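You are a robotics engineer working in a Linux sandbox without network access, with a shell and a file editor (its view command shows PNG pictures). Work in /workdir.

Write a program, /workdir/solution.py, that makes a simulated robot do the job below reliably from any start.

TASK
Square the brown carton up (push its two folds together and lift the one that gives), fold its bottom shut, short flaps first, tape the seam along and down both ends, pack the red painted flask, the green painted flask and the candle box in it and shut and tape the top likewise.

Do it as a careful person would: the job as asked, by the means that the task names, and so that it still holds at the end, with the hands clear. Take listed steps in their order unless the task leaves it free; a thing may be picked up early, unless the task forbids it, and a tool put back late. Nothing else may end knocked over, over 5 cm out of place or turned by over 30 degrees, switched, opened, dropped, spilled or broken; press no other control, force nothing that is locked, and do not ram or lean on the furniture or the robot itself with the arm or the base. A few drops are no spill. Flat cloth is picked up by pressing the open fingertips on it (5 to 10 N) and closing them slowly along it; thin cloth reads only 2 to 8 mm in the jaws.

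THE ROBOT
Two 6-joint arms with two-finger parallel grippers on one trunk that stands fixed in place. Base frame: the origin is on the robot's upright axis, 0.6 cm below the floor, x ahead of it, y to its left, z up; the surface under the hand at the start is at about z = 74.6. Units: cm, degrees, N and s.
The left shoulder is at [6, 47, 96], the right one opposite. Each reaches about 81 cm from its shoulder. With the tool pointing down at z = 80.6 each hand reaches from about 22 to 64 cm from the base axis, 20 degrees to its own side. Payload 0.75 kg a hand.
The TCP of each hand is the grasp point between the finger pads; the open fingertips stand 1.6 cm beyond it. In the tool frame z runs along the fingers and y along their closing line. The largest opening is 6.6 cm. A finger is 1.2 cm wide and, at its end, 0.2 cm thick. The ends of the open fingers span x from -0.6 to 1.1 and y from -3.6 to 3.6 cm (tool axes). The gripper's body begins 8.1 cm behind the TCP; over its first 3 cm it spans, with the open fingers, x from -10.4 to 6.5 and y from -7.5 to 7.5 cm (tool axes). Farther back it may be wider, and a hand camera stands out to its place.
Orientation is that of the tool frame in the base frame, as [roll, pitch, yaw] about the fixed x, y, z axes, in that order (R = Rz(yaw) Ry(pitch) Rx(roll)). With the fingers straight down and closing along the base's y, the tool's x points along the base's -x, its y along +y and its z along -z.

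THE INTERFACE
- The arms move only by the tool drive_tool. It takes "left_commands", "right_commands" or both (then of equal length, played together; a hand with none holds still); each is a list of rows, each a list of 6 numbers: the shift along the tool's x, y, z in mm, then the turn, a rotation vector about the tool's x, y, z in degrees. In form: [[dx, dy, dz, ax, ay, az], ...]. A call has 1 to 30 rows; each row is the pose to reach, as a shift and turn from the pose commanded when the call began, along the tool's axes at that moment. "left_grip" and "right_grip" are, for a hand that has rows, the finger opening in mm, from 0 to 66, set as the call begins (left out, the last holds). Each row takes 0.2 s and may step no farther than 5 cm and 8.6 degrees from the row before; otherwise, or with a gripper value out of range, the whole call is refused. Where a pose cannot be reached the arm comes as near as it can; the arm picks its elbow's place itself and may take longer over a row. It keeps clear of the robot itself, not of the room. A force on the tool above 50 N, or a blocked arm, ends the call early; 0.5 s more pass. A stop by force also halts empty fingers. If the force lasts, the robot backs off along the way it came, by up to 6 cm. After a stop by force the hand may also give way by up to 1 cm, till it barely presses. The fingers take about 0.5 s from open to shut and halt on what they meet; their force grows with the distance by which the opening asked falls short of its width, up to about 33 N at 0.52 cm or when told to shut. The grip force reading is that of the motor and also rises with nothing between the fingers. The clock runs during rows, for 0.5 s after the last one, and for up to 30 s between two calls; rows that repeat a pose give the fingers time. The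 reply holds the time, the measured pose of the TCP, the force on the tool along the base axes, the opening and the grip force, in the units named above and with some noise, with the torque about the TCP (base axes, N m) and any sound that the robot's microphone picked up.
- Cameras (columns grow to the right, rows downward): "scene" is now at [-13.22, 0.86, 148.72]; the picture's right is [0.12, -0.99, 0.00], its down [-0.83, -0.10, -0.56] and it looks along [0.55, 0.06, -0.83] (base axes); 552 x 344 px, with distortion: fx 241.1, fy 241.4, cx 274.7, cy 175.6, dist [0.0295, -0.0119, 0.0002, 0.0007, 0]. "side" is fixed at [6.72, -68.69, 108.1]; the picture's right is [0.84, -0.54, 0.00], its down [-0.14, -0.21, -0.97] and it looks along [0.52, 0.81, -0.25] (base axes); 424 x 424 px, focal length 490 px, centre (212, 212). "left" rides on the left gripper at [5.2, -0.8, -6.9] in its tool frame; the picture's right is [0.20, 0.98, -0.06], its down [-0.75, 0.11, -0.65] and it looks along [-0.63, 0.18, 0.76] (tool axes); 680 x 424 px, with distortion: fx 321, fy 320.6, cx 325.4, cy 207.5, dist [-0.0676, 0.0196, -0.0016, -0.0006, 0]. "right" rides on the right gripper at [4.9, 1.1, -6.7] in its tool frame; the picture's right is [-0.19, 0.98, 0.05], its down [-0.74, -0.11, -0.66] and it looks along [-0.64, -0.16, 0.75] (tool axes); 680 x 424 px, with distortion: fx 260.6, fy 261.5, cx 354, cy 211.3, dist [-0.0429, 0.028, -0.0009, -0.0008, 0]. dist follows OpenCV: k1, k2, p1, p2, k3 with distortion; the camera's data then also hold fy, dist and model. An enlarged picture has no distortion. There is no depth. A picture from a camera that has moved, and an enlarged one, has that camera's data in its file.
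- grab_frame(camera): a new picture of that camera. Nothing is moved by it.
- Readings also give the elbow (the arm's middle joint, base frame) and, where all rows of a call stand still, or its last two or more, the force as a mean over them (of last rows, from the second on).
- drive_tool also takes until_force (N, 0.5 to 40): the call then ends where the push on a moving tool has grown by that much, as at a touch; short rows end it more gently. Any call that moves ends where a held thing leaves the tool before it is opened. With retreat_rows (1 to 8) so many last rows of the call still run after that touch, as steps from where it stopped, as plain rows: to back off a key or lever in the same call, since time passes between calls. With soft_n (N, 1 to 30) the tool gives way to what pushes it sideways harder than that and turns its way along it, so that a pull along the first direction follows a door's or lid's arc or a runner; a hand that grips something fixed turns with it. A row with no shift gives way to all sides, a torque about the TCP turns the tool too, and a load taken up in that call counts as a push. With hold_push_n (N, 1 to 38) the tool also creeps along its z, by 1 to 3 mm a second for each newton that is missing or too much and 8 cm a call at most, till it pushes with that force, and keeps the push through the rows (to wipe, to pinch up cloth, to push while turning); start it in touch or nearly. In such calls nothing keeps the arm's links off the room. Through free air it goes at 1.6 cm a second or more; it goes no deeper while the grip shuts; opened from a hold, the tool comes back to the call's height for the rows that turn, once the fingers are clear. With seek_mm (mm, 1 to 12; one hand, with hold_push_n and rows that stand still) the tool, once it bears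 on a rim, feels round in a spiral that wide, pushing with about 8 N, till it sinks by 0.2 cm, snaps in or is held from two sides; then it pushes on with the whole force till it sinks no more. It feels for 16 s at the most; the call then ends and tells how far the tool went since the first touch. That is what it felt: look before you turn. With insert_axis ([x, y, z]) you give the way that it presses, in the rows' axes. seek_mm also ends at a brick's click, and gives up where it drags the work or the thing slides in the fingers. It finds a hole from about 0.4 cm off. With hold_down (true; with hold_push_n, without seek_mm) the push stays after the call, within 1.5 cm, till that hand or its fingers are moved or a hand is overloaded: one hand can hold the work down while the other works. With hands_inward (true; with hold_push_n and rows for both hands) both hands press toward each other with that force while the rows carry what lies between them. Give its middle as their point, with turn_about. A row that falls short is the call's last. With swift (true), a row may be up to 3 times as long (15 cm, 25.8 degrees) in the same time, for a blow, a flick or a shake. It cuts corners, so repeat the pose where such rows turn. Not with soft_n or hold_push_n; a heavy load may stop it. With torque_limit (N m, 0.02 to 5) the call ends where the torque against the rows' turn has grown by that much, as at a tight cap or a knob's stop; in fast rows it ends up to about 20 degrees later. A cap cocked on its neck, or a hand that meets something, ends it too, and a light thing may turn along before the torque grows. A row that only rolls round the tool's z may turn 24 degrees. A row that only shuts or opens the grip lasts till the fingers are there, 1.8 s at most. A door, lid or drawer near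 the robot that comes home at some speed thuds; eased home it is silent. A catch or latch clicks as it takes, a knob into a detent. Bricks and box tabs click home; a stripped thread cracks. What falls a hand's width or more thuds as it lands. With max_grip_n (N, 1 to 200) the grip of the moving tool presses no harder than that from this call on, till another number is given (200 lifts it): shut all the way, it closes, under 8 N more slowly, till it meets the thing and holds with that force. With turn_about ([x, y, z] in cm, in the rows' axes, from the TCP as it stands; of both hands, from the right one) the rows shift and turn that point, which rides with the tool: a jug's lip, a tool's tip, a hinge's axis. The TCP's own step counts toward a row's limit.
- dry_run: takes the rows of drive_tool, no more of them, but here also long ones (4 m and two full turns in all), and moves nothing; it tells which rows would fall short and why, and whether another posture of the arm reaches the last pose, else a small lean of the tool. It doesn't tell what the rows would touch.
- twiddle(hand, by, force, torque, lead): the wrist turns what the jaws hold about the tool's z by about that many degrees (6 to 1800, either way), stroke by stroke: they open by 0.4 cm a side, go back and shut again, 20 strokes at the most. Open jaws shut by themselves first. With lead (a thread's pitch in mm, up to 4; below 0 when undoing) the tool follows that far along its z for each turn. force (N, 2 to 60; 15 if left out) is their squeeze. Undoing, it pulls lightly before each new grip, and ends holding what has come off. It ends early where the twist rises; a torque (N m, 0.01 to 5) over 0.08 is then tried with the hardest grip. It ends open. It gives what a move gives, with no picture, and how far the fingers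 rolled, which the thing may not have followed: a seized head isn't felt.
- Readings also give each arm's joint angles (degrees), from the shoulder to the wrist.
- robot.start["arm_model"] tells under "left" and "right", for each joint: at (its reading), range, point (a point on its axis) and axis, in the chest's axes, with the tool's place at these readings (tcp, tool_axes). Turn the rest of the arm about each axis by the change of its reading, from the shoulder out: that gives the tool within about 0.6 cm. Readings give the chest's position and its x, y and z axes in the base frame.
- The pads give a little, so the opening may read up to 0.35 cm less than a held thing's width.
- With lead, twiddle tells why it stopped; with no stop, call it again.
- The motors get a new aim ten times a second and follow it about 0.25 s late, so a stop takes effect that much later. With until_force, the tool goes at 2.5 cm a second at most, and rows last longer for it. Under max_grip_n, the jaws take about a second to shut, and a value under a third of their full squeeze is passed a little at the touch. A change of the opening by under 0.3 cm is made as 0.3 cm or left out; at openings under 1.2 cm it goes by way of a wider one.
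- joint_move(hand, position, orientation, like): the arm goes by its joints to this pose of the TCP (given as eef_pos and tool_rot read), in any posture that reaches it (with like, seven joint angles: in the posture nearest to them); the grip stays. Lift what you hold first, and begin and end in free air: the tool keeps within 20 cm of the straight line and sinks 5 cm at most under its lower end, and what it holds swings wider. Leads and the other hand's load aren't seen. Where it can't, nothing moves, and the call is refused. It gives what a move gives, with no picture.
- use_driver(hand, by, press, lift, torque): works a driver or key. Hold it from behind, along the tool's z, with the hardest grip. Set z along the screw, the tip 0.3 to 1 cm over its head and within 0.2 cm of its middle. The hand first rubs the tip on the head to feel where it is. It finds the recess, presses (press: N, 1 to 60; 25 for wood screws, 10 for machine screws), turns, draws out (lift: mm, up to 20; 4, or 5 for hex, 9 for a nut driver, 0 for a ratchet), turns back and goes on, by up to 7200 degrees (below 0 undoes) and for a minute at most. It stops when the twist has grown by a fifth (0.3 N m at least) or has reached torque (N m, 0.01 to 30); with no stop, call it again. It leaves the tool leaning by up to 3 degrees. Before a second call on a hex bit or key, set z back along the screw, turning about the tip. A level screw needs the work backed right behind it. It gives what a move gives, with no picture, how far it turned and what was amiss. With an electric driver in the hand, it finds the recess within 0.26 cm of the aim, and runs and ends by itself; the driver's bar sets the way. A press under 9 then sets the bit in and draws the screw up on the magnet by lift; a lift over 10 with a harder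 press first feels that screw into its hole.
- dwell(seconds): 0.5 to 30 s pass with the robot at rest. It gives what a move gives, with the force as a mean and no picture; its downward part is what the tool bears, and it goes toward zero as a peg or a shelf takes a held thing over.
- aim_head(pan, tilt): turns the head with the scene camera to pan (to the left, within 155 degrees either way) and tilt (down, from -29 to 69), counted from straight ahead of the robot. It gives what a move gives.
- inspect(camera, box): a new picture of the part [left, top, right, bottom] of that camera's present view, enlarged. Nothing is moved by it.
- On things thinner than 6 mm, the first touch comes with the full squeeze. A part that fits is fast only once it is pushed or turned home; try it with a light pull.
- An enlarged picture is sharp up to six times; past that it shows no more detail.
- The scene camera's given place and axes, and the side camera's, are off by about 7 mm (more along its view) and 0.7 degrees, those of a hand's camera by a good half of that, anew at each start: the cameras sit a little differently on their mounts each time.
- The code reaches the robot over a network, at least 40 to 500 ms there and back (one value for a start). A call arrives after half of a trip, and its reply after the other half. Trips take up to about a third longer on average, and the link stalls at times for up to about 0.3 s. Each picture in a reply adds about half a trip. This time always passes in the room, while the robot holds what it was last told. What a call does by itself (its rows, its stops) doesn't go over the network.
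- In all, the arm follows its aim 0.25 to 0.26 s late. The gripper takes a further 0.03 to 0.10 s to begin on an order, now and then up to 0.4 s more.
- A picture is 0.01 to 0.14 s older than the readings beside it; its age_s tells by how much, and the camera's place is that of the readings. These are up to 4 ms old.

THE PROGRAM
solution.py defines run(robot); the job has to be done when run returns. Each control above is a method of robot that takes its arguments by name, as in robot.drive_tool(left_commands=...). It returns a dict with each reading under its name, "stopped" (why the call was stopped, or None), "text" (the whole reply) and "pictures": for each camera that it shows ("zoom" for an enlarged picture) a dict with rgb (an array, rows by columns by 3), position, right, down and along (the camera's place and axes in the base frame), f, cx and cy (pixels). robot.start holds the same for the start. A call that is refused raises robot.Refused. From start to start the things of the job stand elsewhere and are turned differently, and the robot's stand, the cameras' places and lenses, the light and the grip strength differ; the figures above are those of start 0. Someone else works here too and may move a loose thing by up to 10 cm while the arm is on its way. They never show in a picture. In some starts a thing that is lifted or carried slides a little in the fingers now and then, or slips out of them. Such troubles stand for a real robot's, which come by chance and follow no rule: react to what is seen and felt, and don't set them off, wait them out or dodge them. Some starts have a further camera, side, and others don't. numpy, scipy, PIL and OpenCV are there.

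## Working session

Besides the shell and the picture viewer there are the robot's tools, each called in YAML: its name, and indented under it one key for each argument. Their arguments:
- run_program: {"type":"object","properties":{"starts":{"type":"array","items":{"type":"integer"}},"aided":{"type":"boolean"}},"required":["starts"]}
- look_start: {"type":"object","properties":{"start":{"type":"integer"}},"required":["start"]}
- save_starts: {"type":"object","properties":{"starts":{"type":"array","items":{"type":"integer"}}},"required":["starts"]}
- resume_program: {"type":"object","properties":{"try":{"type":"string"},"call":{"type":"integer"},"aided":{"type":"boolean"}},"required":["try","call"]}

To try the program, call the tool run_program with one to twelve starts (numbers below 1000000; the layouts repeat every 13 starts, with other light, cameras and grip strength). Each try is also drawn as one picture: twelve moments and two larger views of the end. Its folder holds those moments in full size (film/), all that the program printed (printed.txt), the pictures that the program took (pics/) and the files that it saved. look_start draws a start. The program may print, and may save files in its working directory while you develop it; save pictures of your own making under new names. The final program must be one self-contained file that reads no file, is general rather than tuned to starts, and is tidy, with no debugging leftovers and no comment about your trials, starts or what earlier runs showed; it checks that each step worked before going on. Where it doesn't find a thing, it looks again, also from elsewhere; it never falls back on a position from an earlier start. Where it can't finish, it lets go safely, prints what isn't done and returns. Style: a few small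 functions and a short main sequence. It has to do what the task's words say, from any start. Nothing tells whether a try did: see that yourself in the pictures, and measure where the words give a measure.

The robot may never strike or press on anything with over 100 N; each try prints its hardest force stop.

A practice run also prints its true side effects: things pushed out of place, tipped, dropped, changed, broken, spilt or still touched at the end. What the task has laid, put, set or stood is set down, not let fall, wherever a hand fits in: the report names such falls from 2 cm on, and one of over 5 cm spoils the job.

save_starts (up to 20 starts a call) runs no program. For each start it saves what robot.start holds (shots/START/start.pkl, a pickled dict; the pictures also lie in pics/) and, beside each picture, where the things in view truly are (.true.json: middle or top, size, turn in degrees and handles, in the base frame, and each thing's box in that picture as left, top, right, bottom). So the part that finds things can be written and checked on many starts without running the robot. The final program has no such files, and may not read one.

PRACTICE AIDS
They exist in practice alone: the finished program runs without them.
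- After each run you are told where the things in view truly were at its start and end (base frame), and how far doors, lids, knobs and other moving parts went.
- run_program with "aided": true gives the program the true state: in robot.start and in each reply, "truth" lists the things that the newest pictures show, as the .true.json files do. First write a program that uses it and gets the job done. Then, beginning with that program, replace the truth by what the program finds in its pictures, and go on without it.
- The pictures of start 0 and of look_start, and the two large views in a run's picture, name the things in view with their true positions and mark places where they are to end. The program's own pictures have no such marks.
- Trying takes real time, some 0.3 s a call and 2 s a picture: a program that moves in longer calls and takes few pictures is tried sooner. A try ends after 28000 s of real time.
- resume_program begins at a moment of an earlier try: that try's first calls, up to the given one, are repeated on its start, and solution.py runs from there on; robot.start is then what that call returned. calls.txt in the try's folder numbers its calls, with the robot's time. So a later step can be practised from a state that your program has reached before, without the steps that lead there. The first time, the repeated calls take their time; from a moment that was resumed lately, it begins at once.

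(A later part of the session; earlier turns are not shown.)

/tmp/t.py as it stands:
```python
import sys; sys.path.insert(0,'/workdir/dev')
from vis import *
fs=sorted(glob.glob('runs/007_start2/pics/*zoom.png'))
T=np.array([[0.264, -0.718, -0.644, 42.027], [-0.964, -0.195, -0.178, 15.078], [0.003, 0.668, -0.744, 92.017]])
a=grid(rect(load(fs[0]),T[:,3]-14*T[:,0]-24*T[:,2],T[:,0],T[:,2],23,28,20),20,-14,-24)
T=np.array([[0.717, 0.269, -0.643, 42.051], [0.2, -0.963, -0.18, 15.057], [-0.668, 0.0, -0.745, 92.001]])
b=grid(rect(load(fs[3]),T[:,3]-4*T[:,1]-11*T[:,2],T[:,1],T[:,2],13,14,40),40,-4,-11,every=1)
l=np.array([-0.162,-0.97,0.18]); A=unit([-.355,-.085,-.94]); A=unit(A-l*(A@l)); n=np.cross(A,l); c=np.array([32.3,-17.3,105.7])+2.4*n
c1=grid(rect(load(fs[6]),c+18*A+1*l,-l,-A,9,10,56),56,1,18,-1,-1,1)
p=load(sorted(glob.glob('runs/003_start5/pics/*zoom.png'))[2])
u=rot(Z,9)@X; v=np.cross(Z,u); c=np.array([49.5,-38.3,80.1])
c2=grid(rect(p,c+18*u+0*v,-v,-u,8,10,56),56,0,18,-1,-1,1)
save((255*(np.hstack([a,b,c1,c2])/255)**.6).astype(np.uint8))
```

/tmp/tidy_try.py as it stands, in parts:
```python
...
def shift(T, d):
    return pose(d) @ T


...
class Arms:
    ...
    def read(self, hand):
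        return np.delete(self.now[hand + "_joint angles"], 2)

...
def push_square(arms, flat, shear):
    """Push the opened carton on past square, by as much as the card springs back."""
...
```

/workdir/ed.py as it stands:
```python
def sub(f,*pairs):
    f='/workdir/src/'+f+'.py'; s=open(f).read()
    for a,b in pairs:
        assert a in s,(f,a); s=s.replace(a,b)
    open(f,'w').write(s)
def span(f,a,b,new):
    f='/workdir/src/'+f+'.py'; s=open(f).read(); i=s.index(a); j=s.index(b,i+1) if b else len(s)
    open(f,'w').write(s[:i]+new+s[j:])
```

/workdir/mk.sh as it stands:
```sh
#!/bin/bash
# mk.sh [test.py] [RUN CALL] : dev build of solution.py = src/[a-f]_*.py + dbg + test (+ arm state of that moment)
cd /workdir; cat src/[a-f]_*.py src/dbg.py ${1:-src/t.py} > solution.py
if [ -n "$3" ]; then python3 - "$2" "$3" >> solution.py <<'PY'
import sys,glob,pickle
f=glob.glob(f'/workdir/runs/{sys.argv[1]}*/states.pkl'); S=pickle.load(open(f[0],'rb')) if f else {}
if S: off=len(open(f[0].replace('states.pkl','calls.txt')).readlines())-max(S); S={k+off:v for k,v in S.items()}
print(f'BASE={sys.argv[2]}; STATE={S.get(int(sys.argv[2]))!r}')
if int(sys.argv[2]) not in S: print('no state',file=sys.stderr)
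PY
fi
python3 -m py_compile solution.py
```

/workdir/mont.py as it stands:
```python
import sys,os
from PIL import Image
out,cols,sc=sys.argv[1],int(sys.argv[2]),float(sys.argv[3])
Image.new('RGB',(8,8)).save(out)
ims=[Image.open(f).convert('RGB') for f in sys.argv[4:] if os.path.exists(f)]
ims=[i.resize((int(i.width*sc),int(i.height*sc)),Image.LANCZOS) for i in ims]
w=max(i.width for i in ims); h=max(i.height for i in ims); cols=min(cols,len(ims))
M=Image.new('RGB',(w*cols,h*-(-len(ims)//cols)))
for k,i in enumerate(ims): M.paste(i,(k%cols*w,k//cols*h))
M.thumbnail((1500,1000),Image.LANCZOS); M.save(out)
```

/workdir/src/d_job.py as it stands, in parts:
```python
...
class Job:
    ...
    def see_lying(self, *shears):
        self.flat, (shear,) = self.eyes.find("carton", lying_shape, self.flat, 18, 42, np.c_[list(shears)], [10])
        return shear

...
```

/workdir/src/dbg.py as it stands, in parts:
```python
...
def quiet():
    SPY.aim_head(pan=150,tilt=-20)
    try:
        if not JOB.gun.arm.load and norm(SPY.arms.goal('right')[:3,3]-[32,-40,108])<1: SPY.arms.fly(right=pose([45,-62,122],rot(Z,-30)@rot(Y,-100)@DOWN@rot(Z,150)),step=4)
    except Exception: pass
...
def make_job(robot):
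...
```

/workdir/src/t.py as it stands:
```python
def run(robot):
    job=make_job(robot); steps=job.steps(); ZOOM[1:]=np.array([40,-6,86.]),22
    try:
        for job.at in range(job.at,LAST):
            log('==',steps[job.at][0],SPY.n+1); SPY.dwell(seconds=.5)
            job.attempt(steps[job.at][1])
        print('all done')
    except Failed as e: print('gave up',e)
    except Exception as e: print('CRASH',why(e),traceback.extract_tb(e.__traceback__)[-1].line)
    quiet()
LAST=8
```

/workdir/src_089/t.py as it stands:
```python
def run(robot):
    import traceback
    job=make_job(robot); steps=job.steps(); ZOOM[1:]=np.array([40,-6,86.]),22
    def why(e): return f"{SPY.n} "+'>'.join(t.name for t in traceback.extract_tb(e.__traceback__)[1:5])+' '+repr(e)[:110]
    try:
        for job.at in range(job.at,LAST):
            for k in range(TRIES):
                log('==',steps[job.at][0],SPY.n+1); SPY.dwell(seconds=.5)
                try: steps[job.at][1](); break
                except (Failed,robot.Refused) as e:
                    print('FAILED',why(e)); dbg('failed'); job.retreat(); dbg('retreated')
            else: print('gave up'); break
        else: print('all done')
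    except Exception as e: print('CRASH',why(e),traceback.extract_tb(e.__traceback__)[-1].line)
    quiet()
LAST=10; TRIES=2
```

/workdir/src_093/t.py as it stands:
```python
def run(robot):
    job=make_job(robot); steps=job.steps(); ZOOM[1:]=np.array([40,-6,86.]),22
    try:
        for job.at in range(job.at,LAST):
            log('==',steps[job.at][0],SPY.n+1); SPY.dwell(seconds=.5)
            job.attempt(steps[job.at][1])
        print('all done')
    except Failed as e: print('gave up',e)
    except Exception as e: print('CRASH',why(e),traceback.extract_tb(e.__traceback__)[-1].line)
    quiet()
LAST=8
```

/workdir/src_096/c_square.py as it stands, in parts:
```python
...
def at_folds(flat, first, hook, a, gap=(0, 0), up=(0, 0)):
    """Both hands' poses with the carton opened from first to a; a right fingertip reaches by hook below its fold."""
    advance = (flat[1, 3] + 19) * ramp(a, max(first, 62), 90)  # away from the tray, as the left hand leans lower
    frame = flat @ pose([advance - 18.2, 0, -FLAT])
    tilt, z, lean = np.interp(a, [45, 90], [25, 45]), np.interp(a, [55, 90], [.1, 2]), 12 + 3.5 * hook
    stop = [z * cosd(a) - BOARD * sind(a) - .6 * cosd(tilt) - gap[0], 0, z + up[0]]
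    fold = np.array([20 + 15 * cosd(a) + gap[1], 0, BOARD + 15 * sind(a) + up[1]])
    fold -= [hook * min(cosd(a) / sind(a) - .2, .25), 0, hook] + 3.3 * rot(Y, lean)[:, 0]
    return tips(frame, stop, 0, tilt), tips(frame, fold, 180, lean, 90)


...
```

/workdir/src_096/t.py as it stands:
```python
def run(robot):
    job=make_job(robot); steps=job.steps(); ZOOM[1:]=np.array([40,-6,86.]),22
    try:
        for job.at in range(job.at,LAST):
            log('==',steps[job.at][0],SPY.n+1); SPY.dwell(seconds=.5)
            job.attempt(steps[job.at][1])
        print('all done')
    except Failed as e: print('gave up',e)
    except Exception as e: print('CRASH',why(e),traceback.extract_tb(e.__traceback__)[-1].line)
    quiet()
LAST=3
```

resume_program:
  try: "095_start107"
  call: 86
  aided: true

```text
start 107: the program ran to its end; ended at 206 s after 7 calls; force stops 1, the hardest at 60 N; side effects: carton right is still touched; carton left is still touched; picture: runs/104_start107/film.png
truly, at the start (base frame, cm): red painted flask middle [43.4, 27.8, 75.6], turned 83.0 degrees; brown carton inside top [33.1, -1.8, 81.4], turned -70.0 degrees; green painted flask middle [35.7, 29.8, 75.6], turned 89.0 degrees; candle box middle [51.8, 26.7, 75.6], turned 76.0 degrees; brown carton left wall middle [35.9, 2.0, 74.4], turned to 2.0 degrees (shut 90.0, open 0.0); brown carton left bottom flap middle [28.4, -0.8, 74.4], turned to 0.0 degrees (shut 90.0, open 0.0); brown carton left top flap middle [43.4, 4.7, 74.4], turned to 0.0 degrees (shut 90.0, open 0.0); brown carton front bottom flap middle [28.9, -3.3, 73.7], turned to 0.0 degrees (shut 90.0, open 0.0); brown carton front top flap middle [44.6, 2.5, 73.7], turned to 0.0 degrees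 (shut 90.0, open 0.0); brown carton back wall middle [41.9, -14.5, 74.6], turned to 178.0 degrees (shut 90.0, open 0.0); brown carton back bottom flap middle [34.1, -17.4, 74.6], turned to 0.0 degrees (shut 90.0, open 0.0); brown carton back top flap middle [49.8, -11.6, 74.6], turned to 0.0 degrees (shut 90.0, open 0.0); brown carton right wall middle [42.8, -16.9, 74.0], turned to 2.0 degrees (shut 90.0, open 0.0); brown carton right bottom flap middle [35.3, -19.6, 74.0], turned to -0.0 degrees (shut 90.0, open 0.0); brown carton right top flap middle [50.3, -14.1, 74.0], turned to -0.0 degrees (shut 90.0, open 0.0); order tray middle [42.5, 28.7, 74.4], turned -101.0 degrees
truly, at the end (base frame, cm): brown carton middle [38.4, -0.4, 74.1], turned -77.0 degrees; red painted flask middle [43.4, 27.8, 75.6], turned 83.0 degrees; brown carton inside top [34.7, -1.2, 81.8], turned -77.0 degrees; green painted flask middle [35.7, 29.8, 75.6], turned 89.0 degrees; candle box middle [51.8, 26.7, 75.6], turned 76.0 degrees; brown carton back wall middle [40.1, -6.5, 88.0], turned to 114.6 degrees (shut 90.0, open 0.0); brown carton left wall middle [37.0, 6.5, 81.2], turned to 65.4 degrees (shut 90.0, open 0.0); brown carton right wall middle [41.5, -13.3, 80.9], turned to 65.4 degrees (shut 90.0, open 0.0); brown carton left top flap middle [44.8, 8.3, 81.0], turned to 0.0 degrees (shut 90.0, open 0.0); brown carton back top flap middle [48.3, -4.6, 87.8], turned to 0.0 degrees (shut 90.0, open 0.0); brown carton left bottom flap middle [29.2, 4.7, 81.4], turned to 0.4 degrees (shut 90.0, open 0.0); brown carton right top flap middle [49.3, -11.5, 80.7], turned to -0.0 degrees (shut 90.0, open 0.0); brown carton back bottom flap middle [32.0, -8.3, 88.2], turned to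 0.5 degrees (shut 90.0, open 0.0); brown carton right bottom flap middle [33.7, -15.1, 81.1], turned to -0.1 degrees (shut 90.0, open 0.0); brown carton front top flap middle [46.6, 1.5, 73.9], turned to 0.1 degrees (shut 90.0, open 0.0); brown carton front bottom flap middle [30.2, -2.2, 74.4], turned to 1.0 degrees (shut 90.0, open 0.0)
truly, parts that move: brown carton left wall turns from 90 (shut) to 0 (open) degrees: 2 at the start, 2 to 78 on the way, 65.4 at the end; brown carton left bottom flap turns from 90 (shut) to 0 (open) degrees: 0 at the start, 0 to 0.4 on the way, 0.4 at the end; brown carton left top flap turns from 90 (shut) to 0 (open) degrees: 0 at the start, 0 to 0 on the way, 0 at the end; brown carton front bottom flap turns from 90 (shut) to 0 (open) degrees: 0 at the start, 0 to 1 on the way, 1 at the end; brown carton front top flap turns from 90 (shut) to 0 (open) degrees: 0 at the start, 0 to 0.1 on the way, 0.1 at the end; brown carton back wall turns from 90 (shut) to 0 (open) degrees: 178 at the start, 102 to 178 on the way, 114.6 at the end; brown carton back bottom flap turns from 90 (shut) to 0 (open) degrees: 0 at the start, 0 to 0.5 on the way, 0.5 at the end; brown carton back top flap turns from 90 (shut) to 0 (open) degrees: 0 at the start, 0 to 0 on the way, 0 at the end
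stopped in row 21 (left hand): the force on the tool passed its limit at 60 N (the readings are from after the stop); the commanded pose is now the measured one
left_eef_pos [35.96, 10.37, 75.37]
left_ft_force [2.2, -0.9, 0.1]
left_wrist_torque [-0.05, 0.05, -0.03]
left_joint angles [43.2, 34.3, 0.0, 114.0, 82.9, 18.2, -109.1]
right_eef_pos [41.79, -13.53, 88.57]
right_ft_force [-3.9, -5.1, 0.6]
right_wrist_torque [-0.07, 0.12, -0.03]
right_joint angles [36.7, 28.1, 0.0, 85.3, 17.9, 62.4, 10.5]
```

```bash
cd /workdir && ls runs/104_start107/pics | grep png | tail -5; python3 mont.py /tmp/a.png 2 0.9 $(ls runs/104_start107/pics/*.png | tail -5 | head -4); grep "^sq\|^left off\|^# carton" runs/096_start107/log.txt | cut -c1-140 | tail -8; grep -h "^sq 95" runs/09[346]*/log.txt runs/100*/log.txt | grep -o "W[0-9]* \| l[-0-9.,]*" | tr -d '\n'
```

```text
112_zoom.png
113_scene.png
114_zoom.png
115_left.png
116_right.png
sq 70 6 [86] C 39.7,-3.5,74.1 -78.0 2 W78 l-0.1,-0.4,0.0 r-0.6,1.0,0.2 
sq 40 1 [88] C 39.3,0.0,73.8 -78.0 0 W40 l0.3,-0.1,0.4 r-0.1,0.2,-0.3 
sq 28 0 [90] C 39.3,-0.1,73.7 -78.0 0 W26 r-0.1,-0.0,-0.3 
# carton [94] 41.4,-7.5,74.1 -78 (24.32) s0.98
sq 95 6 [100] C 40.9,-9.4,74.1 -79.0 2 W93 b0,0,1,0 l-0.3,0.7,-1.1 r-0.2,0.3,0.1 
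sq 96 6.514260643204759 [102] C 41.0,-9.4,74.1 -79.0 2 l-0.2,0.7,-1.2 r-0.0,0.2,0.2 
left off [104] C 40.9,-9.5,73.7 -78.0 0 W96 l-0.2,-0.1,-0.1 r-0.3,0.8,-0.0 
# carton [113] 43.2,-18.8,74.1 -78 (92.11) s0.88
W85  l-0.0,2.0,-1.3W87 W92  l-0.0,0.7,-1.3W85 W91 W92  l-0.1,0.8,-1.4W92  l-0.1,0.9,-1.4W88 W87 W89 W94 W93  l-0.3,0.7,-1.1W88 W94 W83  l0.3,2.0,-1.3
```

View /tmp/a.png

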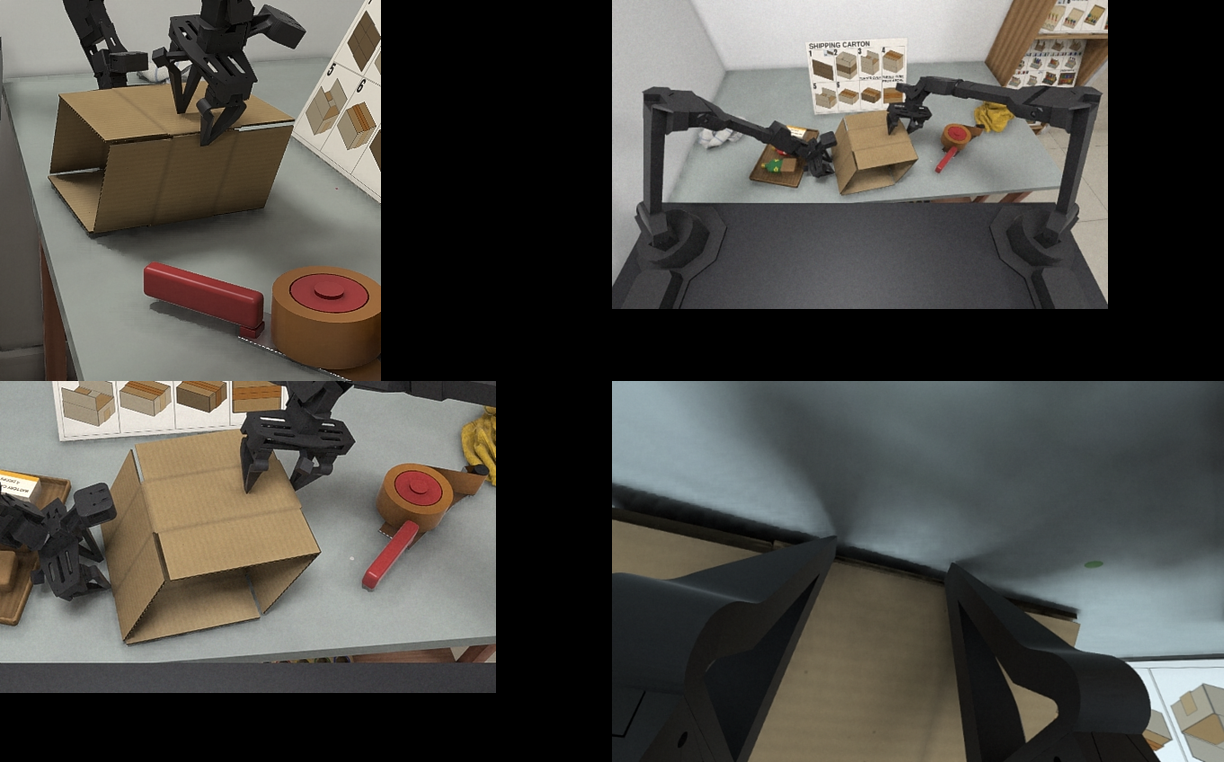

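```bash
cd /workdir && cat > src/t3.py <<'EOF'
def run(robot):
    job=make_job(robot); a=job.arms
    try:
        sh=job.see_lying(2,25,55,88); push_square(a,shift(job.flat,-.4*Z),sh); _print(job.see_lying(2,25,55,88))
    except Failed as e: _print(e)
    _print(open('log.txt').read()[-700:]); quiet()
EOF
./mk.sh src/t3.py 096_start107 92
```

```text
(no output)
```

resume_program:
  try: "096_start107"
  call: 92
  aided: true

```text
start 107: the program ran to its end; ended at 215 s after 10 calls; force stops 1, the hardest at 70 N; side effects: carton right is still touched; carton left is still touched; picture: runs/105_start107/film.png
truly, at the start (base frame, cm): red painted flask middle [43.4, 27.8, 75.6], turned 83.0 degrees; brown carton inside top [33.1, -1.8, 81.4], turned -70.0 degrees; green painted flask middle [35.7, 29.8, 75.6], turned 89.0 degrees; candle box middle [51.8, 26.7, 75.6], turned 76.0 degrees; brown carton left wall middle [35.9, 2.0, 74.4], turned to 2.0 degrees (shut 90.0, open 0.0); brown carton left bottom flap middle [28.4, -0.8, 74.4], turned to 0.0 degrees (shut 90.0, open 0.0); brown carton left top flap middle [43.4, 4.7, 74.4], turned to 0.0 degrees (shut 90.0, open 0.0); brown carton front bottom flap middle [28.9, -3.3, 73.7], turned to 0.0 degrees (shut 90.0, open 0.0); brown carton front top flap middle [44.6, 2.5, 73.7], turned to 0.0 degrees (shut 90.0, open 0.0); brown carton back wall middle [41.9, -14.5, 74.6], turned to 178.0 degrees (shut 90.0, open 0.0); brown carton back bottom flap middle [34.1, -17.4, 74.6], turned to 0.0 degrees (shut 90.0, open 0.0); brown carton back top flap middle [49.8, -11.6, 74.6], turned to 0.0 degrees (shut 90.0, open 0.0); brown carton right wall middle [42.8, -16.9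, 74.0], turned to 2.0 degrees (shut 90.0, open 0.0); brown carton right bottom flap middle [35.3, -19.6, 74.0], turned to -0.0 degrees (shut 90.0, open 0.0); brown carton right top flap middle [50.3, -14.1, 74.0], turned to -0.0 degrees (shut 90.0, open 0.0); order tray middle [42.5, 28.7, 74.4], turned -101.0 degrees
truly, at the end (base frame, cm): brown carton middle [39.3, 0.5, 74.1], turned -80.0 degrees; red painted flask middle [43.4, 27.8, 75.6], turned 83.0 degrees; brown carton inside top [35.7, -0.1, 81.9], turned -80.0 degrees; green painted flask middle [35.7, 29.8, 75.6], turned 89.0 degrees; candle box middle [51.8, 26.7, 75.6], turned 76.0 degrees; brown carton back wall middle [41.0, -6.4, 87.7], turned to 118.3 degrees (shut 90.0, open 0.0); brown carton left wall middle [38.4, 7.1, 81.0], turned to 61.7 degrees (shut 90.0, open 0.0); brown carton right wall middle [41.9, -13.0, 80.8], turned to 61.7 degrees (shut 90.0, open 0.0); brown carton left top flap middle [46.3, 8.4, 80.7], turned to 0.0 degrees (shut 90.0, open 0.0); brown carton back top flap middle [49.2, -5.0, 87.4], turned to 0.0 degrees (shut 90.0, open 0.0); brown carton right top flap middle [49.7, -11.6, 80.5], turned to -0.0 degrees (shut 90.0, open 0.0); brown carton left bottom flap middle [30.6, 5.7, 81.2], turned to 0.4 degrees (shut 90.0, open 0.0); brown carton back bottom flap middle [32.7, -7.8, 87.9], turned to 0.5 degrees (shut 90.0, open 0.0); brown carton right bottom flap middle [34.0, -14.3, 81.0], turned to -0.1 degrees (shut 90.0, open 0.0); brown carton front top flap middle [47.6, 2.0, 73.8], turned to 0.2 degrees (shut 90.0, open 0.0); brown carton front bottom flap middle [31.1, -0.9, 74.4], turned to 0.5 degrees (shut 90.0, open 0.0)
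truly, parts that move: brown carton left wall turns from 90 (shut) to 0 (open) degrees: 2 at the start, 2 to 77.5 on the way, 61.7 at the end; brown carton left bottom flap turns from 90 (shut) to 0 (open) degrees: 0 at the start, 0 to 0.4 on the way, 0.4 at the end; brown carton left top flap turns from 90 (shut) to 0 (open) degrees: 0 at the start, 0 to 0 on the way, 0 at the end; brown carton front bottom flap turns from 90 (shut) to 0 (open) degrees: 0 at the start, 0 to 0.5 on the way, 0.5 at the end; brown carton front top flap turns from 90 (shut) to 0 (open) degrees: 0 at the start, 0 to 0.2 on the way, 0.2 at the end; brown carton back wall turns from 90 (shut) to 0 (open) degrees: 178 at the start, 102.5 to 178 on the way, 118.3 at the end; brown carton back bottom flap turns from 90 (shut) to 0 (open) degrees: 0 at the start, 0 to 0.5 on the way, 0.5 at the end; brown carton back top flap turns from 90 (shut) to 0 (open) degrees: 0 at the start, 0 to 0 on the way, 0 at the end
stopped in row 20 (left hand): the force on the tool passed its limit at 70 N (the readings are from after the stop); the commanded pose is now the measured one
# carton [97] 41.4,-7.5,74.1 -78 (24.31) s0.98
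  STOPPED 101 stopped in row 20 (left hand): the force on the tool passed its limit at 70 N (the readings are from after the stop); the commande
```

```bash
cd /workdir && cat > /tmp/e1.py <<'EOF'
exec(open('/workdir/ed.py').read())
sub('c_square',('max(first, 62), 90)','max(first, 68), 92)'),('np.interp(a, [55, 90], [.1, 2])','np.interp(a, [48, 66], [.1, 2.2])'))
EOF
python3 /tmp/e1.py; ./mk.sh src/t3.py 096_start107 92
```

```text
(no output)
```

resume_program:
  try: "096_start107"
  call: 92
  aided: true

```text
start 107: the program ran to its end; ended at 260 s after 28 calls; force stops 0; side effects: none; picture: runs/106_start107/film.png
truly, at the start (base frame, cm): red painted flask middle [43.4, 27.8, 75.6], turned 83.0 degrees; brown carton inside top [33.1, -1.8, 81.4], turned -70.0 degrees; green painted flask middle [35.7, 29.8, 75.6], turned 89.0 degrees; candle box middle [51.8, 26.7, 75.6], turned 76.0 degrees; brown carton left wall middle [35.9, 2.0, 74.4], turned to 2.0 degrees (shut 90.0, open 0.0); brown carton left bottom flap middle [28.4, -0.8, 74.4], turned to 0.0 degrees (shut 90.0, open 0.0); brown carton left top flap middle [43.4, 4.7, 74.4], turned to 0.0 degrees (shut 90.0, open 0.0); brown carton front bottom flap middle [28.9, -3.3, 73.7], turned to 0.0 degrees (shut 90.0, open 0.0); brown carton front top flap middle [44.6, 2.5, 73.7], turned to 0.0 degrees (shut 90.0, open 0.0); brown carton back wall middle [41.9, -14.5, 74.6], turned to 178.0 degrees (shut 90.0, open 0.0); brown carton back bottom flap middle [34.1, -17.4, 74.6], turned to 0.0 degrees (shut 90.0, open 0.0); brown carton back top flap middle [49.8, -11.6, 74.6], turned to 0.0 degrees (shut 90.0, open 0.0); brown carton right wall middle [42.8,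 -16.9, 74.0], turned to 2.0 degrees (shut 90.0, open 0.0); brown carton right bottom flap middle [35.3, -19.6, 74.0], turned to -0.0 degrees (shut 90.0, open 0.0); brown carton right top flap middle [50.3, -14.1, 74.0], turned to -0.0 degrees (shut 90.0, open 0.0); order tray middle [42.5, 28.7, 74.4], turned -101.0 degrees
truly, at the end (base frame, cm): brown carton middle [41.2, -11.4, 73.7], turned -78.0 degrees; brown carton inside top [37.3, -12.2, 81.4], turned -78.0 degrees; candle box middle [51.8, 26.7, 75.6], turned 76.0 degrees; order tray middle [42.5, 28.7, 74.4], turned -101.0 degrees; checked cloth middle [53.4, 55.9, 75.6], its own corners [[60.2, 56.7, 76.6], [60.1, 49.0, 73.7], [60.4, 51.1, 76.4], [47.7, 66.0, 73.6]], 22% lying open
truly, parts that move: brown carton left wall turns from 90 (shut) to 0 (open) degrees: 2 at the start, 2 to 135 on the way, 91.4 at the end; brown carton left bottom flap turns from 90 (shut) to 0 (open) degrees: 0 at the start, 0 to 0.4 on the way, 0.4 at the end; brown carton left top flap turns from 90 (shut) to 0 (open) degrees: 0 at the start, 0 to 0 on the way, -0 at the end; brown carton front bottom flap turns from 90 (shut) to 0 (open) degrees: 0 at the start, 0 to 0.3 on the way, 0.3 at the end; brown carton front top flap turns from 90 (shut) to 0 (open) degrees: 0 at the start, 0 to 0.5 on the way, 0.4 at the end; brown carton back wall turns from 90 (shut) to 0 (open) degrees: 178 at the start, 45 to 178 on the way, 88.6 at the end; brown carton back bottom flap turns from 90 (shut) to 0 (open) degrees: 0 at the start, 0 to 0.5 on the way, 0.5 at the end; brown carton back top flap turns from 90 (shut) to 0 (open) degrees: 0 at the start, 0 to 0 on the way, 0 at the end
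92.37886976722253
# carton [97] 41.4,-7.5,74.1 -78 (24.31) s0.98
sq 95 6 [104] C 41.0,-9.5,74.2 -78.0 3 W94 b0,0,0,0 t0,0,0,0 l-0.0,0.6,-0.8 r-0.1,0.2,0.6  
sq 96 6.45750292293613 [106] C 41.1,-9.5,74.2 -79.0 3 l0.2,0.6,-0.9 r0.0,0.2,0.6 
left off [108] C 41.0,-9.7,73.7 -78.0 0 W98 l-0.2,0.0,-0.3 r-0.3,1.1,0.2 
# carton [117] 43.3,-18.9,74.1 -78 (92.38) s0.93
```

```bash
cd /workdir && ./mk.sh src/t.py
```

```text
(no output)
```

run_program:
  starts: [106,109,22,24,26,20]
  aided: true

```text
start 106: the program ran to its end; ended at 1511 s after 712 calls; force stops 0; side effects: none; picture: runs/107_start106/film.png
truly, at the start (base frame, cm): brown carton middle [45.2, -2.2, 75.1], turned -90.0 degrees; red painted flask middle [49.3, 22.9, 77.1], turned 73.0 degrees; brown carton inside top [41.2, -2.1, 82.8], turned -90.0 degrees; green painted flask middle [41.1, 27.8, 77.1], turned -84.0 degrees; candle box middle [57.5, 23.0, 77.0], turned -122.0 degrees; brown carton back bottom flap middle [36.7, -17.1, 76.0], turned to 0.0 degrees (shut 90.0, open 0.0); brown carton front bottom flap middle [36.8, -2.1, 75.1], turned to 0.0 degrees (shut 90.0, open 0.0); brown carton left bottom flap middle [37.2, 0.4, 75.8], turned to 0.0 degrees (shut 90.0, open 0.0); brown carton back wall middle [45.1, -17.1, 76.0], turned to 178.0 degrees (shut 90.0, open 0.0); brown carton left wall middle [45.2, 0.4, 75.8], turned to 2.0 degrees (shut 90.0, open 0.0); brown carton back top flap middle [53.5, -17.2, 76.0], turned to 0.0 degrees (shut 90.0, open 0.0); brown carton left top flap middle [53.2, 0.3, 75.8], turned to 0.0 degrees (shut 90.0, open 0.0); brown carton front top flap middle [53.6, -2.2, 75.1], turned to 0.0 degrees (shut 90.0, open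 0.0); order tray middle [49.0, 24.3, 75.8], turned -99.0 degrees; red tape gun middle [47.0, -41.7, 77.8], turned -9.0 degrees
truly, at the end (base frame, cm): brown carton middle [44.5, 3.5, 79.7], turned -33.0 degrees; red painted flask middle [35.6, -0.5, 77.2], turned -109.0 degrees; brown carton inside top [40.3, -2.9, 75.7], turned -33.0 degrees; green painted flask middle [41.2, -3.8, 77.1], turned -117.0 degrees; candle box middle [38.3, -2.6, 80.2], turned -123.0 degrees; order tray middle [49.4, 24.4, 75.8], turned -99.0 degrees
truly, parts that move: brown carton back bottom flap turns from 90 (shut) to 0 (open) degrees: 0 at the start, -1.8 to 90.3 on the way, 90 at the end; brown carton front bottom flap turns from 90 (shut) to 0 (open) degrees: 0 at the start, -1.7 to 90.5 on the way, 90 at the end; brown carton left bottom flap turns from 90 (shut) to 0 (open) degrees: 0 at the start, 0 to 94 on the way, 89.7 at the end; brown carton back wall turns from 90 (shut) to 0 (open) degrees: 178 at the start, 45 to 178 on the way, 91.9 at the end; brown carton left wall turns from 90 (shut) to 0 (open) degrees: 2 at the start, 2 to 135 on the way, 88.1 at the end; brown carton back top flap turns from 90 (shut) to 0 (open) degrees: 0 at the start, -0.8 to 90.5 on the way, 90.3 at the end; brown carton left top flap turns from 90 (shut) to 0 (open) degrees: 0 at the start, 0 to 95 on the way, 90 at the end; brown carton front top flap turns from 90 (shut) to 0 (open) degrees: 0 at the start, -98.3 to 90.3 on the way, 90.3 at the end
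# another strip 0 0 3 True
# another strip 0 0 2 True
all done

start 109: the program ran to its end; ended at 1255 s after 568 calls; force stops 0; side effects: none; picture: runs/107_start109/film.png
truly, at the start (base frame, cm): brown carton middle [47.4, 0.3, 75.0], turned -85.0 degrees; red painted flask middle [43.1, 28.6, 76.9], turned 75.0 degrees; brown carton inside top [43.5, 0.0, 82.7], turned -85.0 degrees; green painted flask middle [51.6, 26.0, 76.9], turned 78.0 degrees; candle box middle [60.5, 27.0, 76.8], turned -13.0 degrees; brown carton back bottom flap middle [40.5, -15.4, 75.9], turned to 0.0 degrees (shut 90.0, open 0.0); brown carton right bottom flap middle [41.1, -17.8, 75.3], turned to -0.0 degrees (shut 90.0, open 0.0); brown carton front bottom flap middle [39.1, -0.4, 75.0], turned to 0.0 degrees (shut 90.0, open 0.0); brown carton left bottom flap middle [39.2, 2.1, 75.7], turned to 0.0 degrees (shut 90.0, open 0.0); brown carton back wall middle [48.8, -14.6, 75.9], turned to 178.0 degrees (shut 90.0, open 0.0); order tray middle [52.5, 26.0, 75.7], turned -92.0 degrees; brown carton right wall middle [49.1, -17.1, 75.3], turned to 2.0 degrees (shut 90.0, open 0.0); brown carton left wall middle [47.2, 2.8, 75.7], turned to 2.0 degrees (shut 90.0, open 0.0); brown carton back top flap middle [57.2, -13.8, 75.9], turned to 0.0 degrees (shut 90.0, open 0.0); brown carton left top flap middle [55.1, 3.6, 75.7], turned to 0.0 degrees (shut 90.0, open 0.0); brown carton front top flap middle [55.8, 1.1, 75.0], turned to 0.0 degrees (shut 90.0, open 0.0)
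truly, at the end (base frame, cm): brown carton middle [45.2, 3.7, 79.6], turned -36.0 degrees; red painted flask middle [46.1, -5.8, 77.1], turned 60.0 degrees; brown carton inside top [40.7, -2.6, 75.6], turned -36.0 degrees; green painted flask middle [40.4, -2.0, 77.0], turned 59.0 degrees; candle box middle [42.6, -4.2, 80.1], turned -129.0 degrees; order tray middle [48.6, 26.8, 75.7], turned -93.0 degrees
truly, parts that move: brown carton back bottom flap turns from 90 (shut) to 0 (open) degrees: 0 at the start, -3.1 to 90.3 on the way, 90 at the end; brown carton right bottom flap turns from 90 (shut) to 0 (open) degrees: -0 at the start, -0.1 to 105.6 on the way, 89.7 at the end; brown carton front bottom flap turns from 90 (shut) to 0 (open) degrees: 0 at the start, 0 to 90.5 on the way, 90 at the end; brown carton left bottom flap turns from 90 (shut) to 0 (open) degrees: 0 at the start, 0 to 96.7 on the way, 89.7 at the end; brown carton back wall turns from 90 (shut) to 0 (open) degrees: 178 at the start, 45 to 178 on the way, 92.2 at the end; brown carton right wall turns from 90 (shut) to 0 (open) degrees: 2 at the start, 2 to 135 on the way, 87.8 at the end; brown carton left wall turns from 90 (shut) to 0 (open) degrees: 2 at the start, 2 to 135 on the way, 87.8 at the end; brown carton back top flap turns from 90 (shut) to 0 (open) degrees: 0 at the start, -100.4 to 90.3 on the way, 90.3 at the end
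FAILED 490 shut>put_back>put_back>hover>fly stopped in row 13 (right hand): the held thing left the tool; the comm
all done

start 22: the program ran to its end; ended at 1114 s after 514 calls; force stops 0; side effects: none; picture: runs/107_start22/film.png
truly, at the start (base frame, cm): brown carton middle [41.9, -3.5, 74.5], turned -82.0 degrees; red painted flask middle [43.5, 27.5, 76.5], turned 88.0 degrees; brown carton inside top [38.0, -4.1, 82.2], turned -82.0 degrees; green painted flask middle [35.9, 26.5, 76.5], turned -108.0 degrees; candle box middle [50.1, 26.5, 76.4], turned -93.0 degrees; brown carton left bottom flap middle [33.6, -2.1, 75.2], turned to 0.0 degrees (shut 90.0, open 0.0); brown carton front bottom flap middle [33.6, -4.6, 74.5], turned to 0.0 degrees (shut 90.0, open 0.0); order tray middle [43.5, 27.5, 75.2], turned -92.0 degrees; brown carton left wall middle [41.5, -1.0, 75.2], turned to 2.0 degrees (shut 90.0, open 0.0); brown carton back bottom flap middle [35.6, -19.5, 75.4], turned to 0.0 degrees (shut 90.0, open 0.0); brown carton left top flap middle [49.5, 0.0, 75.2], turned to 0.0 degrees (shut 90.0, open 0.0); brown carton back wall middle [43.9, -18.4, 75.4], turned to 178.0 degrees (shut 90.0, open 0.0); brown carton front top flap middle [50.2, -2.4, 74.5], turned to 0.0 degrees (shut 90.0, open 0.0); brown carton right bottom flap middle [36.3, -21.9, 74.8], turned to -0.0 degrees (shut 90.0, open 0.0); brown carton right wall middle [44.2, -20.9, 74.8], turned to 2.0 degrees (shut 90.0, open 0.0); brown carton back top flap middle [52.2, -17.3, 75.4], turned to 0.0 degrees (shut 90.0, open 0.0)
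truly, at the end (base frame, cm): brown carton middle [45.0, 3.6, 79.1], turned -33.0 degrees; red painted flask middle [46.0, -6.1, 76.6], turned 61.0 degrees; brown carton inside top [40.8, -2.9, 75.1], turned -33.0 degrees; green painted flask middle [40.3, -2.0, 76.6], turned 63.0 degrees; candle box middle [43.7, -3.4, 79.5], turned -132.0 degrees; order tray middle [41.8, 27.3, 75.2], turned -94.0 degrees; checked cloth middle [56.9, 52.9, 76.4], its own corners [[63.7, 53.4, 77.4], [63.5, 45.8, 74.5], [63.8, 47.8, 77.2], [51.4, 63.0, 74.4]], 22% lying open
truly, parts that move: brown carton left bottom flap turns from 90 (shut) to 0 (open) degrees: 0 at the start, 0 to 93.2 on the way, 89.7 at the end; brown carton front bottom flap turns from 90 (shut) to 0 (open) degrees: 0 at the start, -1.4 to 90.4 on the way, 90 at the end; brown carton left wall turns from 90 (shut) to 0 (open) degrees: 2 at the start, 2 to 135 on the way, 88 at the end; brown carton back bottom flap turns from 90 (shut) to 0 (open) degrees: 0 at the start, -1.8 to 90.3 on the way, 90 at the end; brown carton left top flap turns from 90 (shut) to 0 (open) degrees: 0 at the start, -2 to 106.8 on the way, 90 at the end; brown carton back wall turns from 90 (shut) to 0 (open) degrees: 178 at the start, 45 to 178 on the way, 92 at the end; brown carton front top flap turns from 90 (shut) to 0 (open) degrees: 0 at the start, -3.2 to 90.5 on the way, 90.3 at the end; brown carton right bottom flap turns from 90 (shut) to 0 (open) degrees: -0 at the start, -0.1 to 108.6 on the way, 89.7 at the end
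all done

start 24: the program ran to its end; ended at 1280 s after 599 calls; force stops 0; side effects: none; picture: runs/107_start24/film.png
truly, at the start (base frame, cm): brown carton middle [39.8, -2.1, 74.1], turned -57.0 degrees; red painted flask middle [42.8, 31.7, 76.0], turned 88.0 degrees; brown carton inside top [36.4, -4.2, 81.7], turned -57.0 degrees; green painted flask middle [34.8, 27.9, 76.0], turned 94.0 degrees; candle box middle [49.9, 33.0, 76.0], turned 89.0 degrees; brown carton left bottom flap middle [31.7, -4.3, 74.7], turned to 0.0 degrees (shut 90.0, open 0.0); brown carton left wall middle [38.4, 0.0, 74.7], turned to 2.0 degrees (shut 90.0, open 0.0); order tray middle [42.7, 29.9, 74.7], turned -87.0 degrees; brown carton front bottom flap middle [32.7, -6.6, 74.1], turned to 0.0 degrees (shut 90.0, open 0.0); brown carton left top flap middle [45.1, 4.3, 74.7], turned to 0.0 degrees (shut 90.0, open 0.0); brown carton front top flap middle [46.8, 2.4, 74.1], turned to 0.0 degrees (shut 90.0, open 0.0); brown carton back wall middle [47.8, -14.7, 75.0], turned to 178.0 degrees (shut 90.0, open 0.0); brown carton back bottom flap middle [40.8, -19.2, 75.0], turned to 0.0 degrees (shut 90.0, open 0.0); brown carton right bottom flap middle [42.4, -21.2, 74.3], turned to -0.0 degrees (shut 90.0, open 0.0); brown carton back top flap middle [54.9, -10.2, 75.0], turned to 0.0 degrees (shut 90.0, open 0.0); checked cloth middle [56.2, 57.1, 75.9], its own corners [[62.9, 57.8, 77.0], [62.9, 50.2, 74.0], [63.2, 52.2, 76.8], [50.5, 67.2, 74.0]], 22% lying open
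truly, at the end (base frame, cm): brown carton middle [43.9, 4.4, 78.6], turned -35.0 degrees; red painted flask middle [44.8, -5.4, 76.2], turned -118.0 degrees; brown carton inside top [39.5, -1.9, 74.7], turned -35.0 degrees; green painted flask middle [39.0, -1.4, 76.0], turned -122.0 degrees; candle box middle [41.8, -4.0, 79.2], turned 54.0 degrees; order tray middle [40.4, 29.4, 74.7], turned -89.0 degrees; checked cloth middle [56.2, 57.1, 75.9], its own corners [[62.9, 57.8, 77.0], [62.9, 50.2, 74.0], [63.2, 52.2, 76.8], [50.5, 67.2, 74.0]], 22% lying open
truly, parts that move: brown carton left bottom flap turns from 90 (shut) to 0 (open) degrees: 0 at the start, 0 to 94.1 on the way, 89.7 at the end; brown carton left wall turns from 90 (shut) to 0 (open) degrees: 2 at the start, 2 to 135 on the way, 88.9 at the end; brown carton front bottom flap turns from 90 (shut) to 0 (open) degrees: 0 at the start, -0.8 to 90.5 on the way, 90 at the end; brown carton left top flap turns from 90 (shut) to 0 (open) degrees: 0 at the start, -1.6 to 106.6 on the way, 90 at the end; brown carton front top flap turns from 90 (shut) to 0 (open) degrees: 0 at the start, -3.2 to 90.5 on the way, 90.3 at the end; brown carton back wall turns from 90 (shut) to 0 (open) degrees: 178 at the start, 45 to 178 on the way, 91.1 at the end; brown carton back bottom flap turns from 90 (shut) to 0 (open) degrees: 0 at the start, -1.9 to 90.3 on the way, 90 at the end; brown carton right bottom flap turns from 90 (shut) to 0 (open) degrees: -0 at the start, -0.1 to 107.3 on the way, 89.7 at the end
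all done

start 26: the program ran to its end; ended at 1078 s after 506 calls; force stops 0; side effects: none; picture: runs/107_start26/film.png
truly, at the start (base frame, cm): brown carton middle [48.3, -3.1, 74.8], turned -82.0 degrees; red painted flask middle [40.6, 32.4, 76.7], turned 63.0 degrees; brown carton inside top [44.4, -3.6, 82.4], turned -82.0 degrees; green painted flask middle [48.3, 29.0, 76.7], turned 78.0 degrees; candle box middle [54.5, 25.6, 76.5], turned 77.0 degrees; order tray middle [47.8, 27.6, 75.4], turned -113.0 degrees; brown carton left bottom flap middle [40.1, -1.6, 75.4], turned to 0.0 degrees (shut 90.0, open 0.0); brown carton front bottom flap middle [40.0, -4.2, 74.8], turned to 0.0 degrees (shut 90.0, open 0.0); brown carton back bottom flap middle [42.0, -19.0, 75.7], turned to 0.0 degrees (shut 90.0, open 0.0); brown carton left wall middle [48.0, -0.6, 75.4], turned to 2.0 degrees (shut 90.0, open 0.0); brown carton right bottom flap middle [42.8, -21.5, 75.0], turned to -0.0 degrees (shut 90.0, open 0.0); brown carton back wall middle [50.3, -17.9, 75.7], turned to 178.0 degrees (shut 90.0, open 0.0); brown carton left top flap middle [55.9, 0.5, 75.4], turned to 0.0 degrees (shut 90.0, open 0.0); brown carton front top flap middle [56.6, -1.9, 74.8], turned to 0.0 degrees (shut 90.0, open 0.0); brown carton back top flap middle [58.6, -16.8, 75.7], turned to 0.0 degrees (shut 90.0, open 0.0)
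truly, at the end (base frame, cm): brown carton middle [45.9, 3.1, 79.3], turned -35.0 degrees; red painted flask middle [46.9, -6.4, 76.8], turned 58.0 degrees; brown carton inside top [41.5, -3.2, 75.4], turned -35.0 degrees; green painted flask middle [40.3, -2.4, 76.8], turned 63.0 degrees; candle box middle [44.6, -3.0, 79.5], turned 50.0 degrees; order tray middle [47.7, 27.4, 75.4], turned -113.0 degrees
truly, parts that move: brown carton left bottom flap turns from 90 (shut) to 0 (open) degrees: 0 at the start, 0 to 93 on the way, 89.7 at the end; brown carton front bottom flap turns from 90 (shut) to 0 (open) degrees: 0 at the start, -1.6 to 90.5 on the way, 90 at the end; brown carton back bottom flap turns from 90 (shut) to 0 (open) degrees: 0 at the start, -1.8 to 90.3 on the way, 90 at the end; brown carton left wall turns from 90 (shut) to 0 (open) degrees: 2 at the start, 2 to 135 on the way, 90.5 at the end; brown carton right bottom flap turns from 90 (shut) to 0 (open) degrees: -0 at the start, -0 to 109.3 on the way, 89.7 at the end; brown carton back wall turns from 90 (shut) to 0 (open) degrees: 178 at the start, 45 to 178 on the way, 89.5 at the end; brown carton left top flap turns from 90 (shut) to 0 (open) degrees: 0 at the start, -2.6 to 108.1 on the way, 90 at the end; brown carton front top flap turns from 90 (shut) to 0 (open) degrees: 0 at the start, -1.9 to 90.5 on the way, 90.3 at the end
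all done

start 20: the program ran to its end; ended at 1334 s after 604 calls; force stops 1, the hardest at 50 N; side effects: none; picture: runs/107_start20/film.png
truly, at the start (base frame, cm): brown carton middle [39.1, -0.7, 73.3], turned -103.0 degrees; red painted flask middle [29.8, 24.0, 75.2], turned 99.0 degrees; brown carton inside top [35.2, 0.2, 81.0], turned -103.0 degrees; green painted flask middle [37.6, 24.7, 75.2], turned -76.0 degrees; candle box middle [44.9, 27.3, 75.1], turned 88.0 degrees; brown carton back wall middle [35.8, -15.3, 74.2], turned to 178.0 degrees (shut 90.0, open 0.0); brown carton back bottom flap middle [27.7, -13.5, 74.2], turned to 0.0 degrees (shut 90.0, open 0.0); brown carton left wall middle [39.6, 1.8, 74.0], turned to 2.0 degrees (shut 90.0, open 0.0); brown carton front bottom flap middle [30.9, 1.1, 73.3], turned to 0.0 degrees (shut 90.0, open 0.0); brown carton left bottom flap middle [31.8, 3.5, 74.0], turned to 0.0 degrees (shut 90.0, open 0.0); brown carton right wall middle [35.3, -17.8, 73.6], turned to 2.0 degrees (shut 90.0, open 0.0); brown carton right bottom flap middle [27.5, -16.0, 73.6], turned to -0.0 degrees (shut 90.0, open 0.0); brown carton back top flap middle [44.0, -17.1, 74.2], turned to 0.0 degrees (shut 90.0, open 0.0); brown carton front top flap middle [47.3, -2.5, 73.3], turned to 0.0 degrees (shut 90.0, open 0.0); brown carton left top flap middle [47.4, 0.0, 74.0], turned to 0.0 degrees (shut 90.0, open 0.0); brown carton right top flap middle [43.1, -19.5, 73.6], turned to -0.0 degrees (shut 90.0, open 0.0)
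truly, at the end (base frame, cm): brown carton middle [45.0, 3.1, 77.9], turned -37.0 degrees; red painted flask middle [45.8, -6.6, 75.5], turned -119.0 degrees; brown carton inside top [40.4, -3.0, 73.9], turned -37.0 degrees; green painted flask middle [40.0, -2.5, 75.3], turned 53.0 degrees; candle box middle [42.5, -4.5, 78.5], turned 54.0 degrees; order tray middle [37.1, 25.5, 73.9], turned -78.0 degrees; checked cloth middle [53.1, 54.8, 75.2], its own corners [[59.8, 55.4, 76.2], [59.7, 47.8, 73.3], [60.0, 49.8, 76.0], [47.5, 64.9, 73.2]], 22% lying open
truly, parts that move: brown carton back wall turns from 90 (shut) to 0 (open) degrees: 178 at the start, 45 to 178 on the way, 91.9 at the end; brown carton back bottom flap turns from 90 (shut) to 0 (open) degrees: 0 at the start, -1.8 to 90.3 on the way, 90 at the end; brown carton left wall turns from 90 (shut) to 0 (open) degrees: 2 at the start, 2 to 135 on the way, 88.1 at the end; brown carton front bottom flap turns from 90 (shut) to 0 (open) degrees: 0 at the start, -1.6 to 90.5 on the way, 90 at the end; brown carton left bottom flap turns from 90 (shut) to 0 (open) degrees: 0 at the start, 0 to 95.2 on the way, 89.7 at the end; brown carton right wall turns from 90 (shut) to 0 (open) degrees: 2 at the start, 2 to 135 on the way, 88.1 at the end; brown carton right bottom flap turns from 90 (shut) to 0 (open) degrees: -0 at the start, -0.1 to 108.8 on the way, 89.7 at the end; brown carton back top flap turns from 90 (shut) to 0 (open) degrees: 0 at the start, -99.9 to 90.3 on the way, 90.3 at the end
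FAILED 228 shut>put_back>put_back>grip>drive stopped in row 1 (right hand): the force on the tool passed its limit 
all done
```

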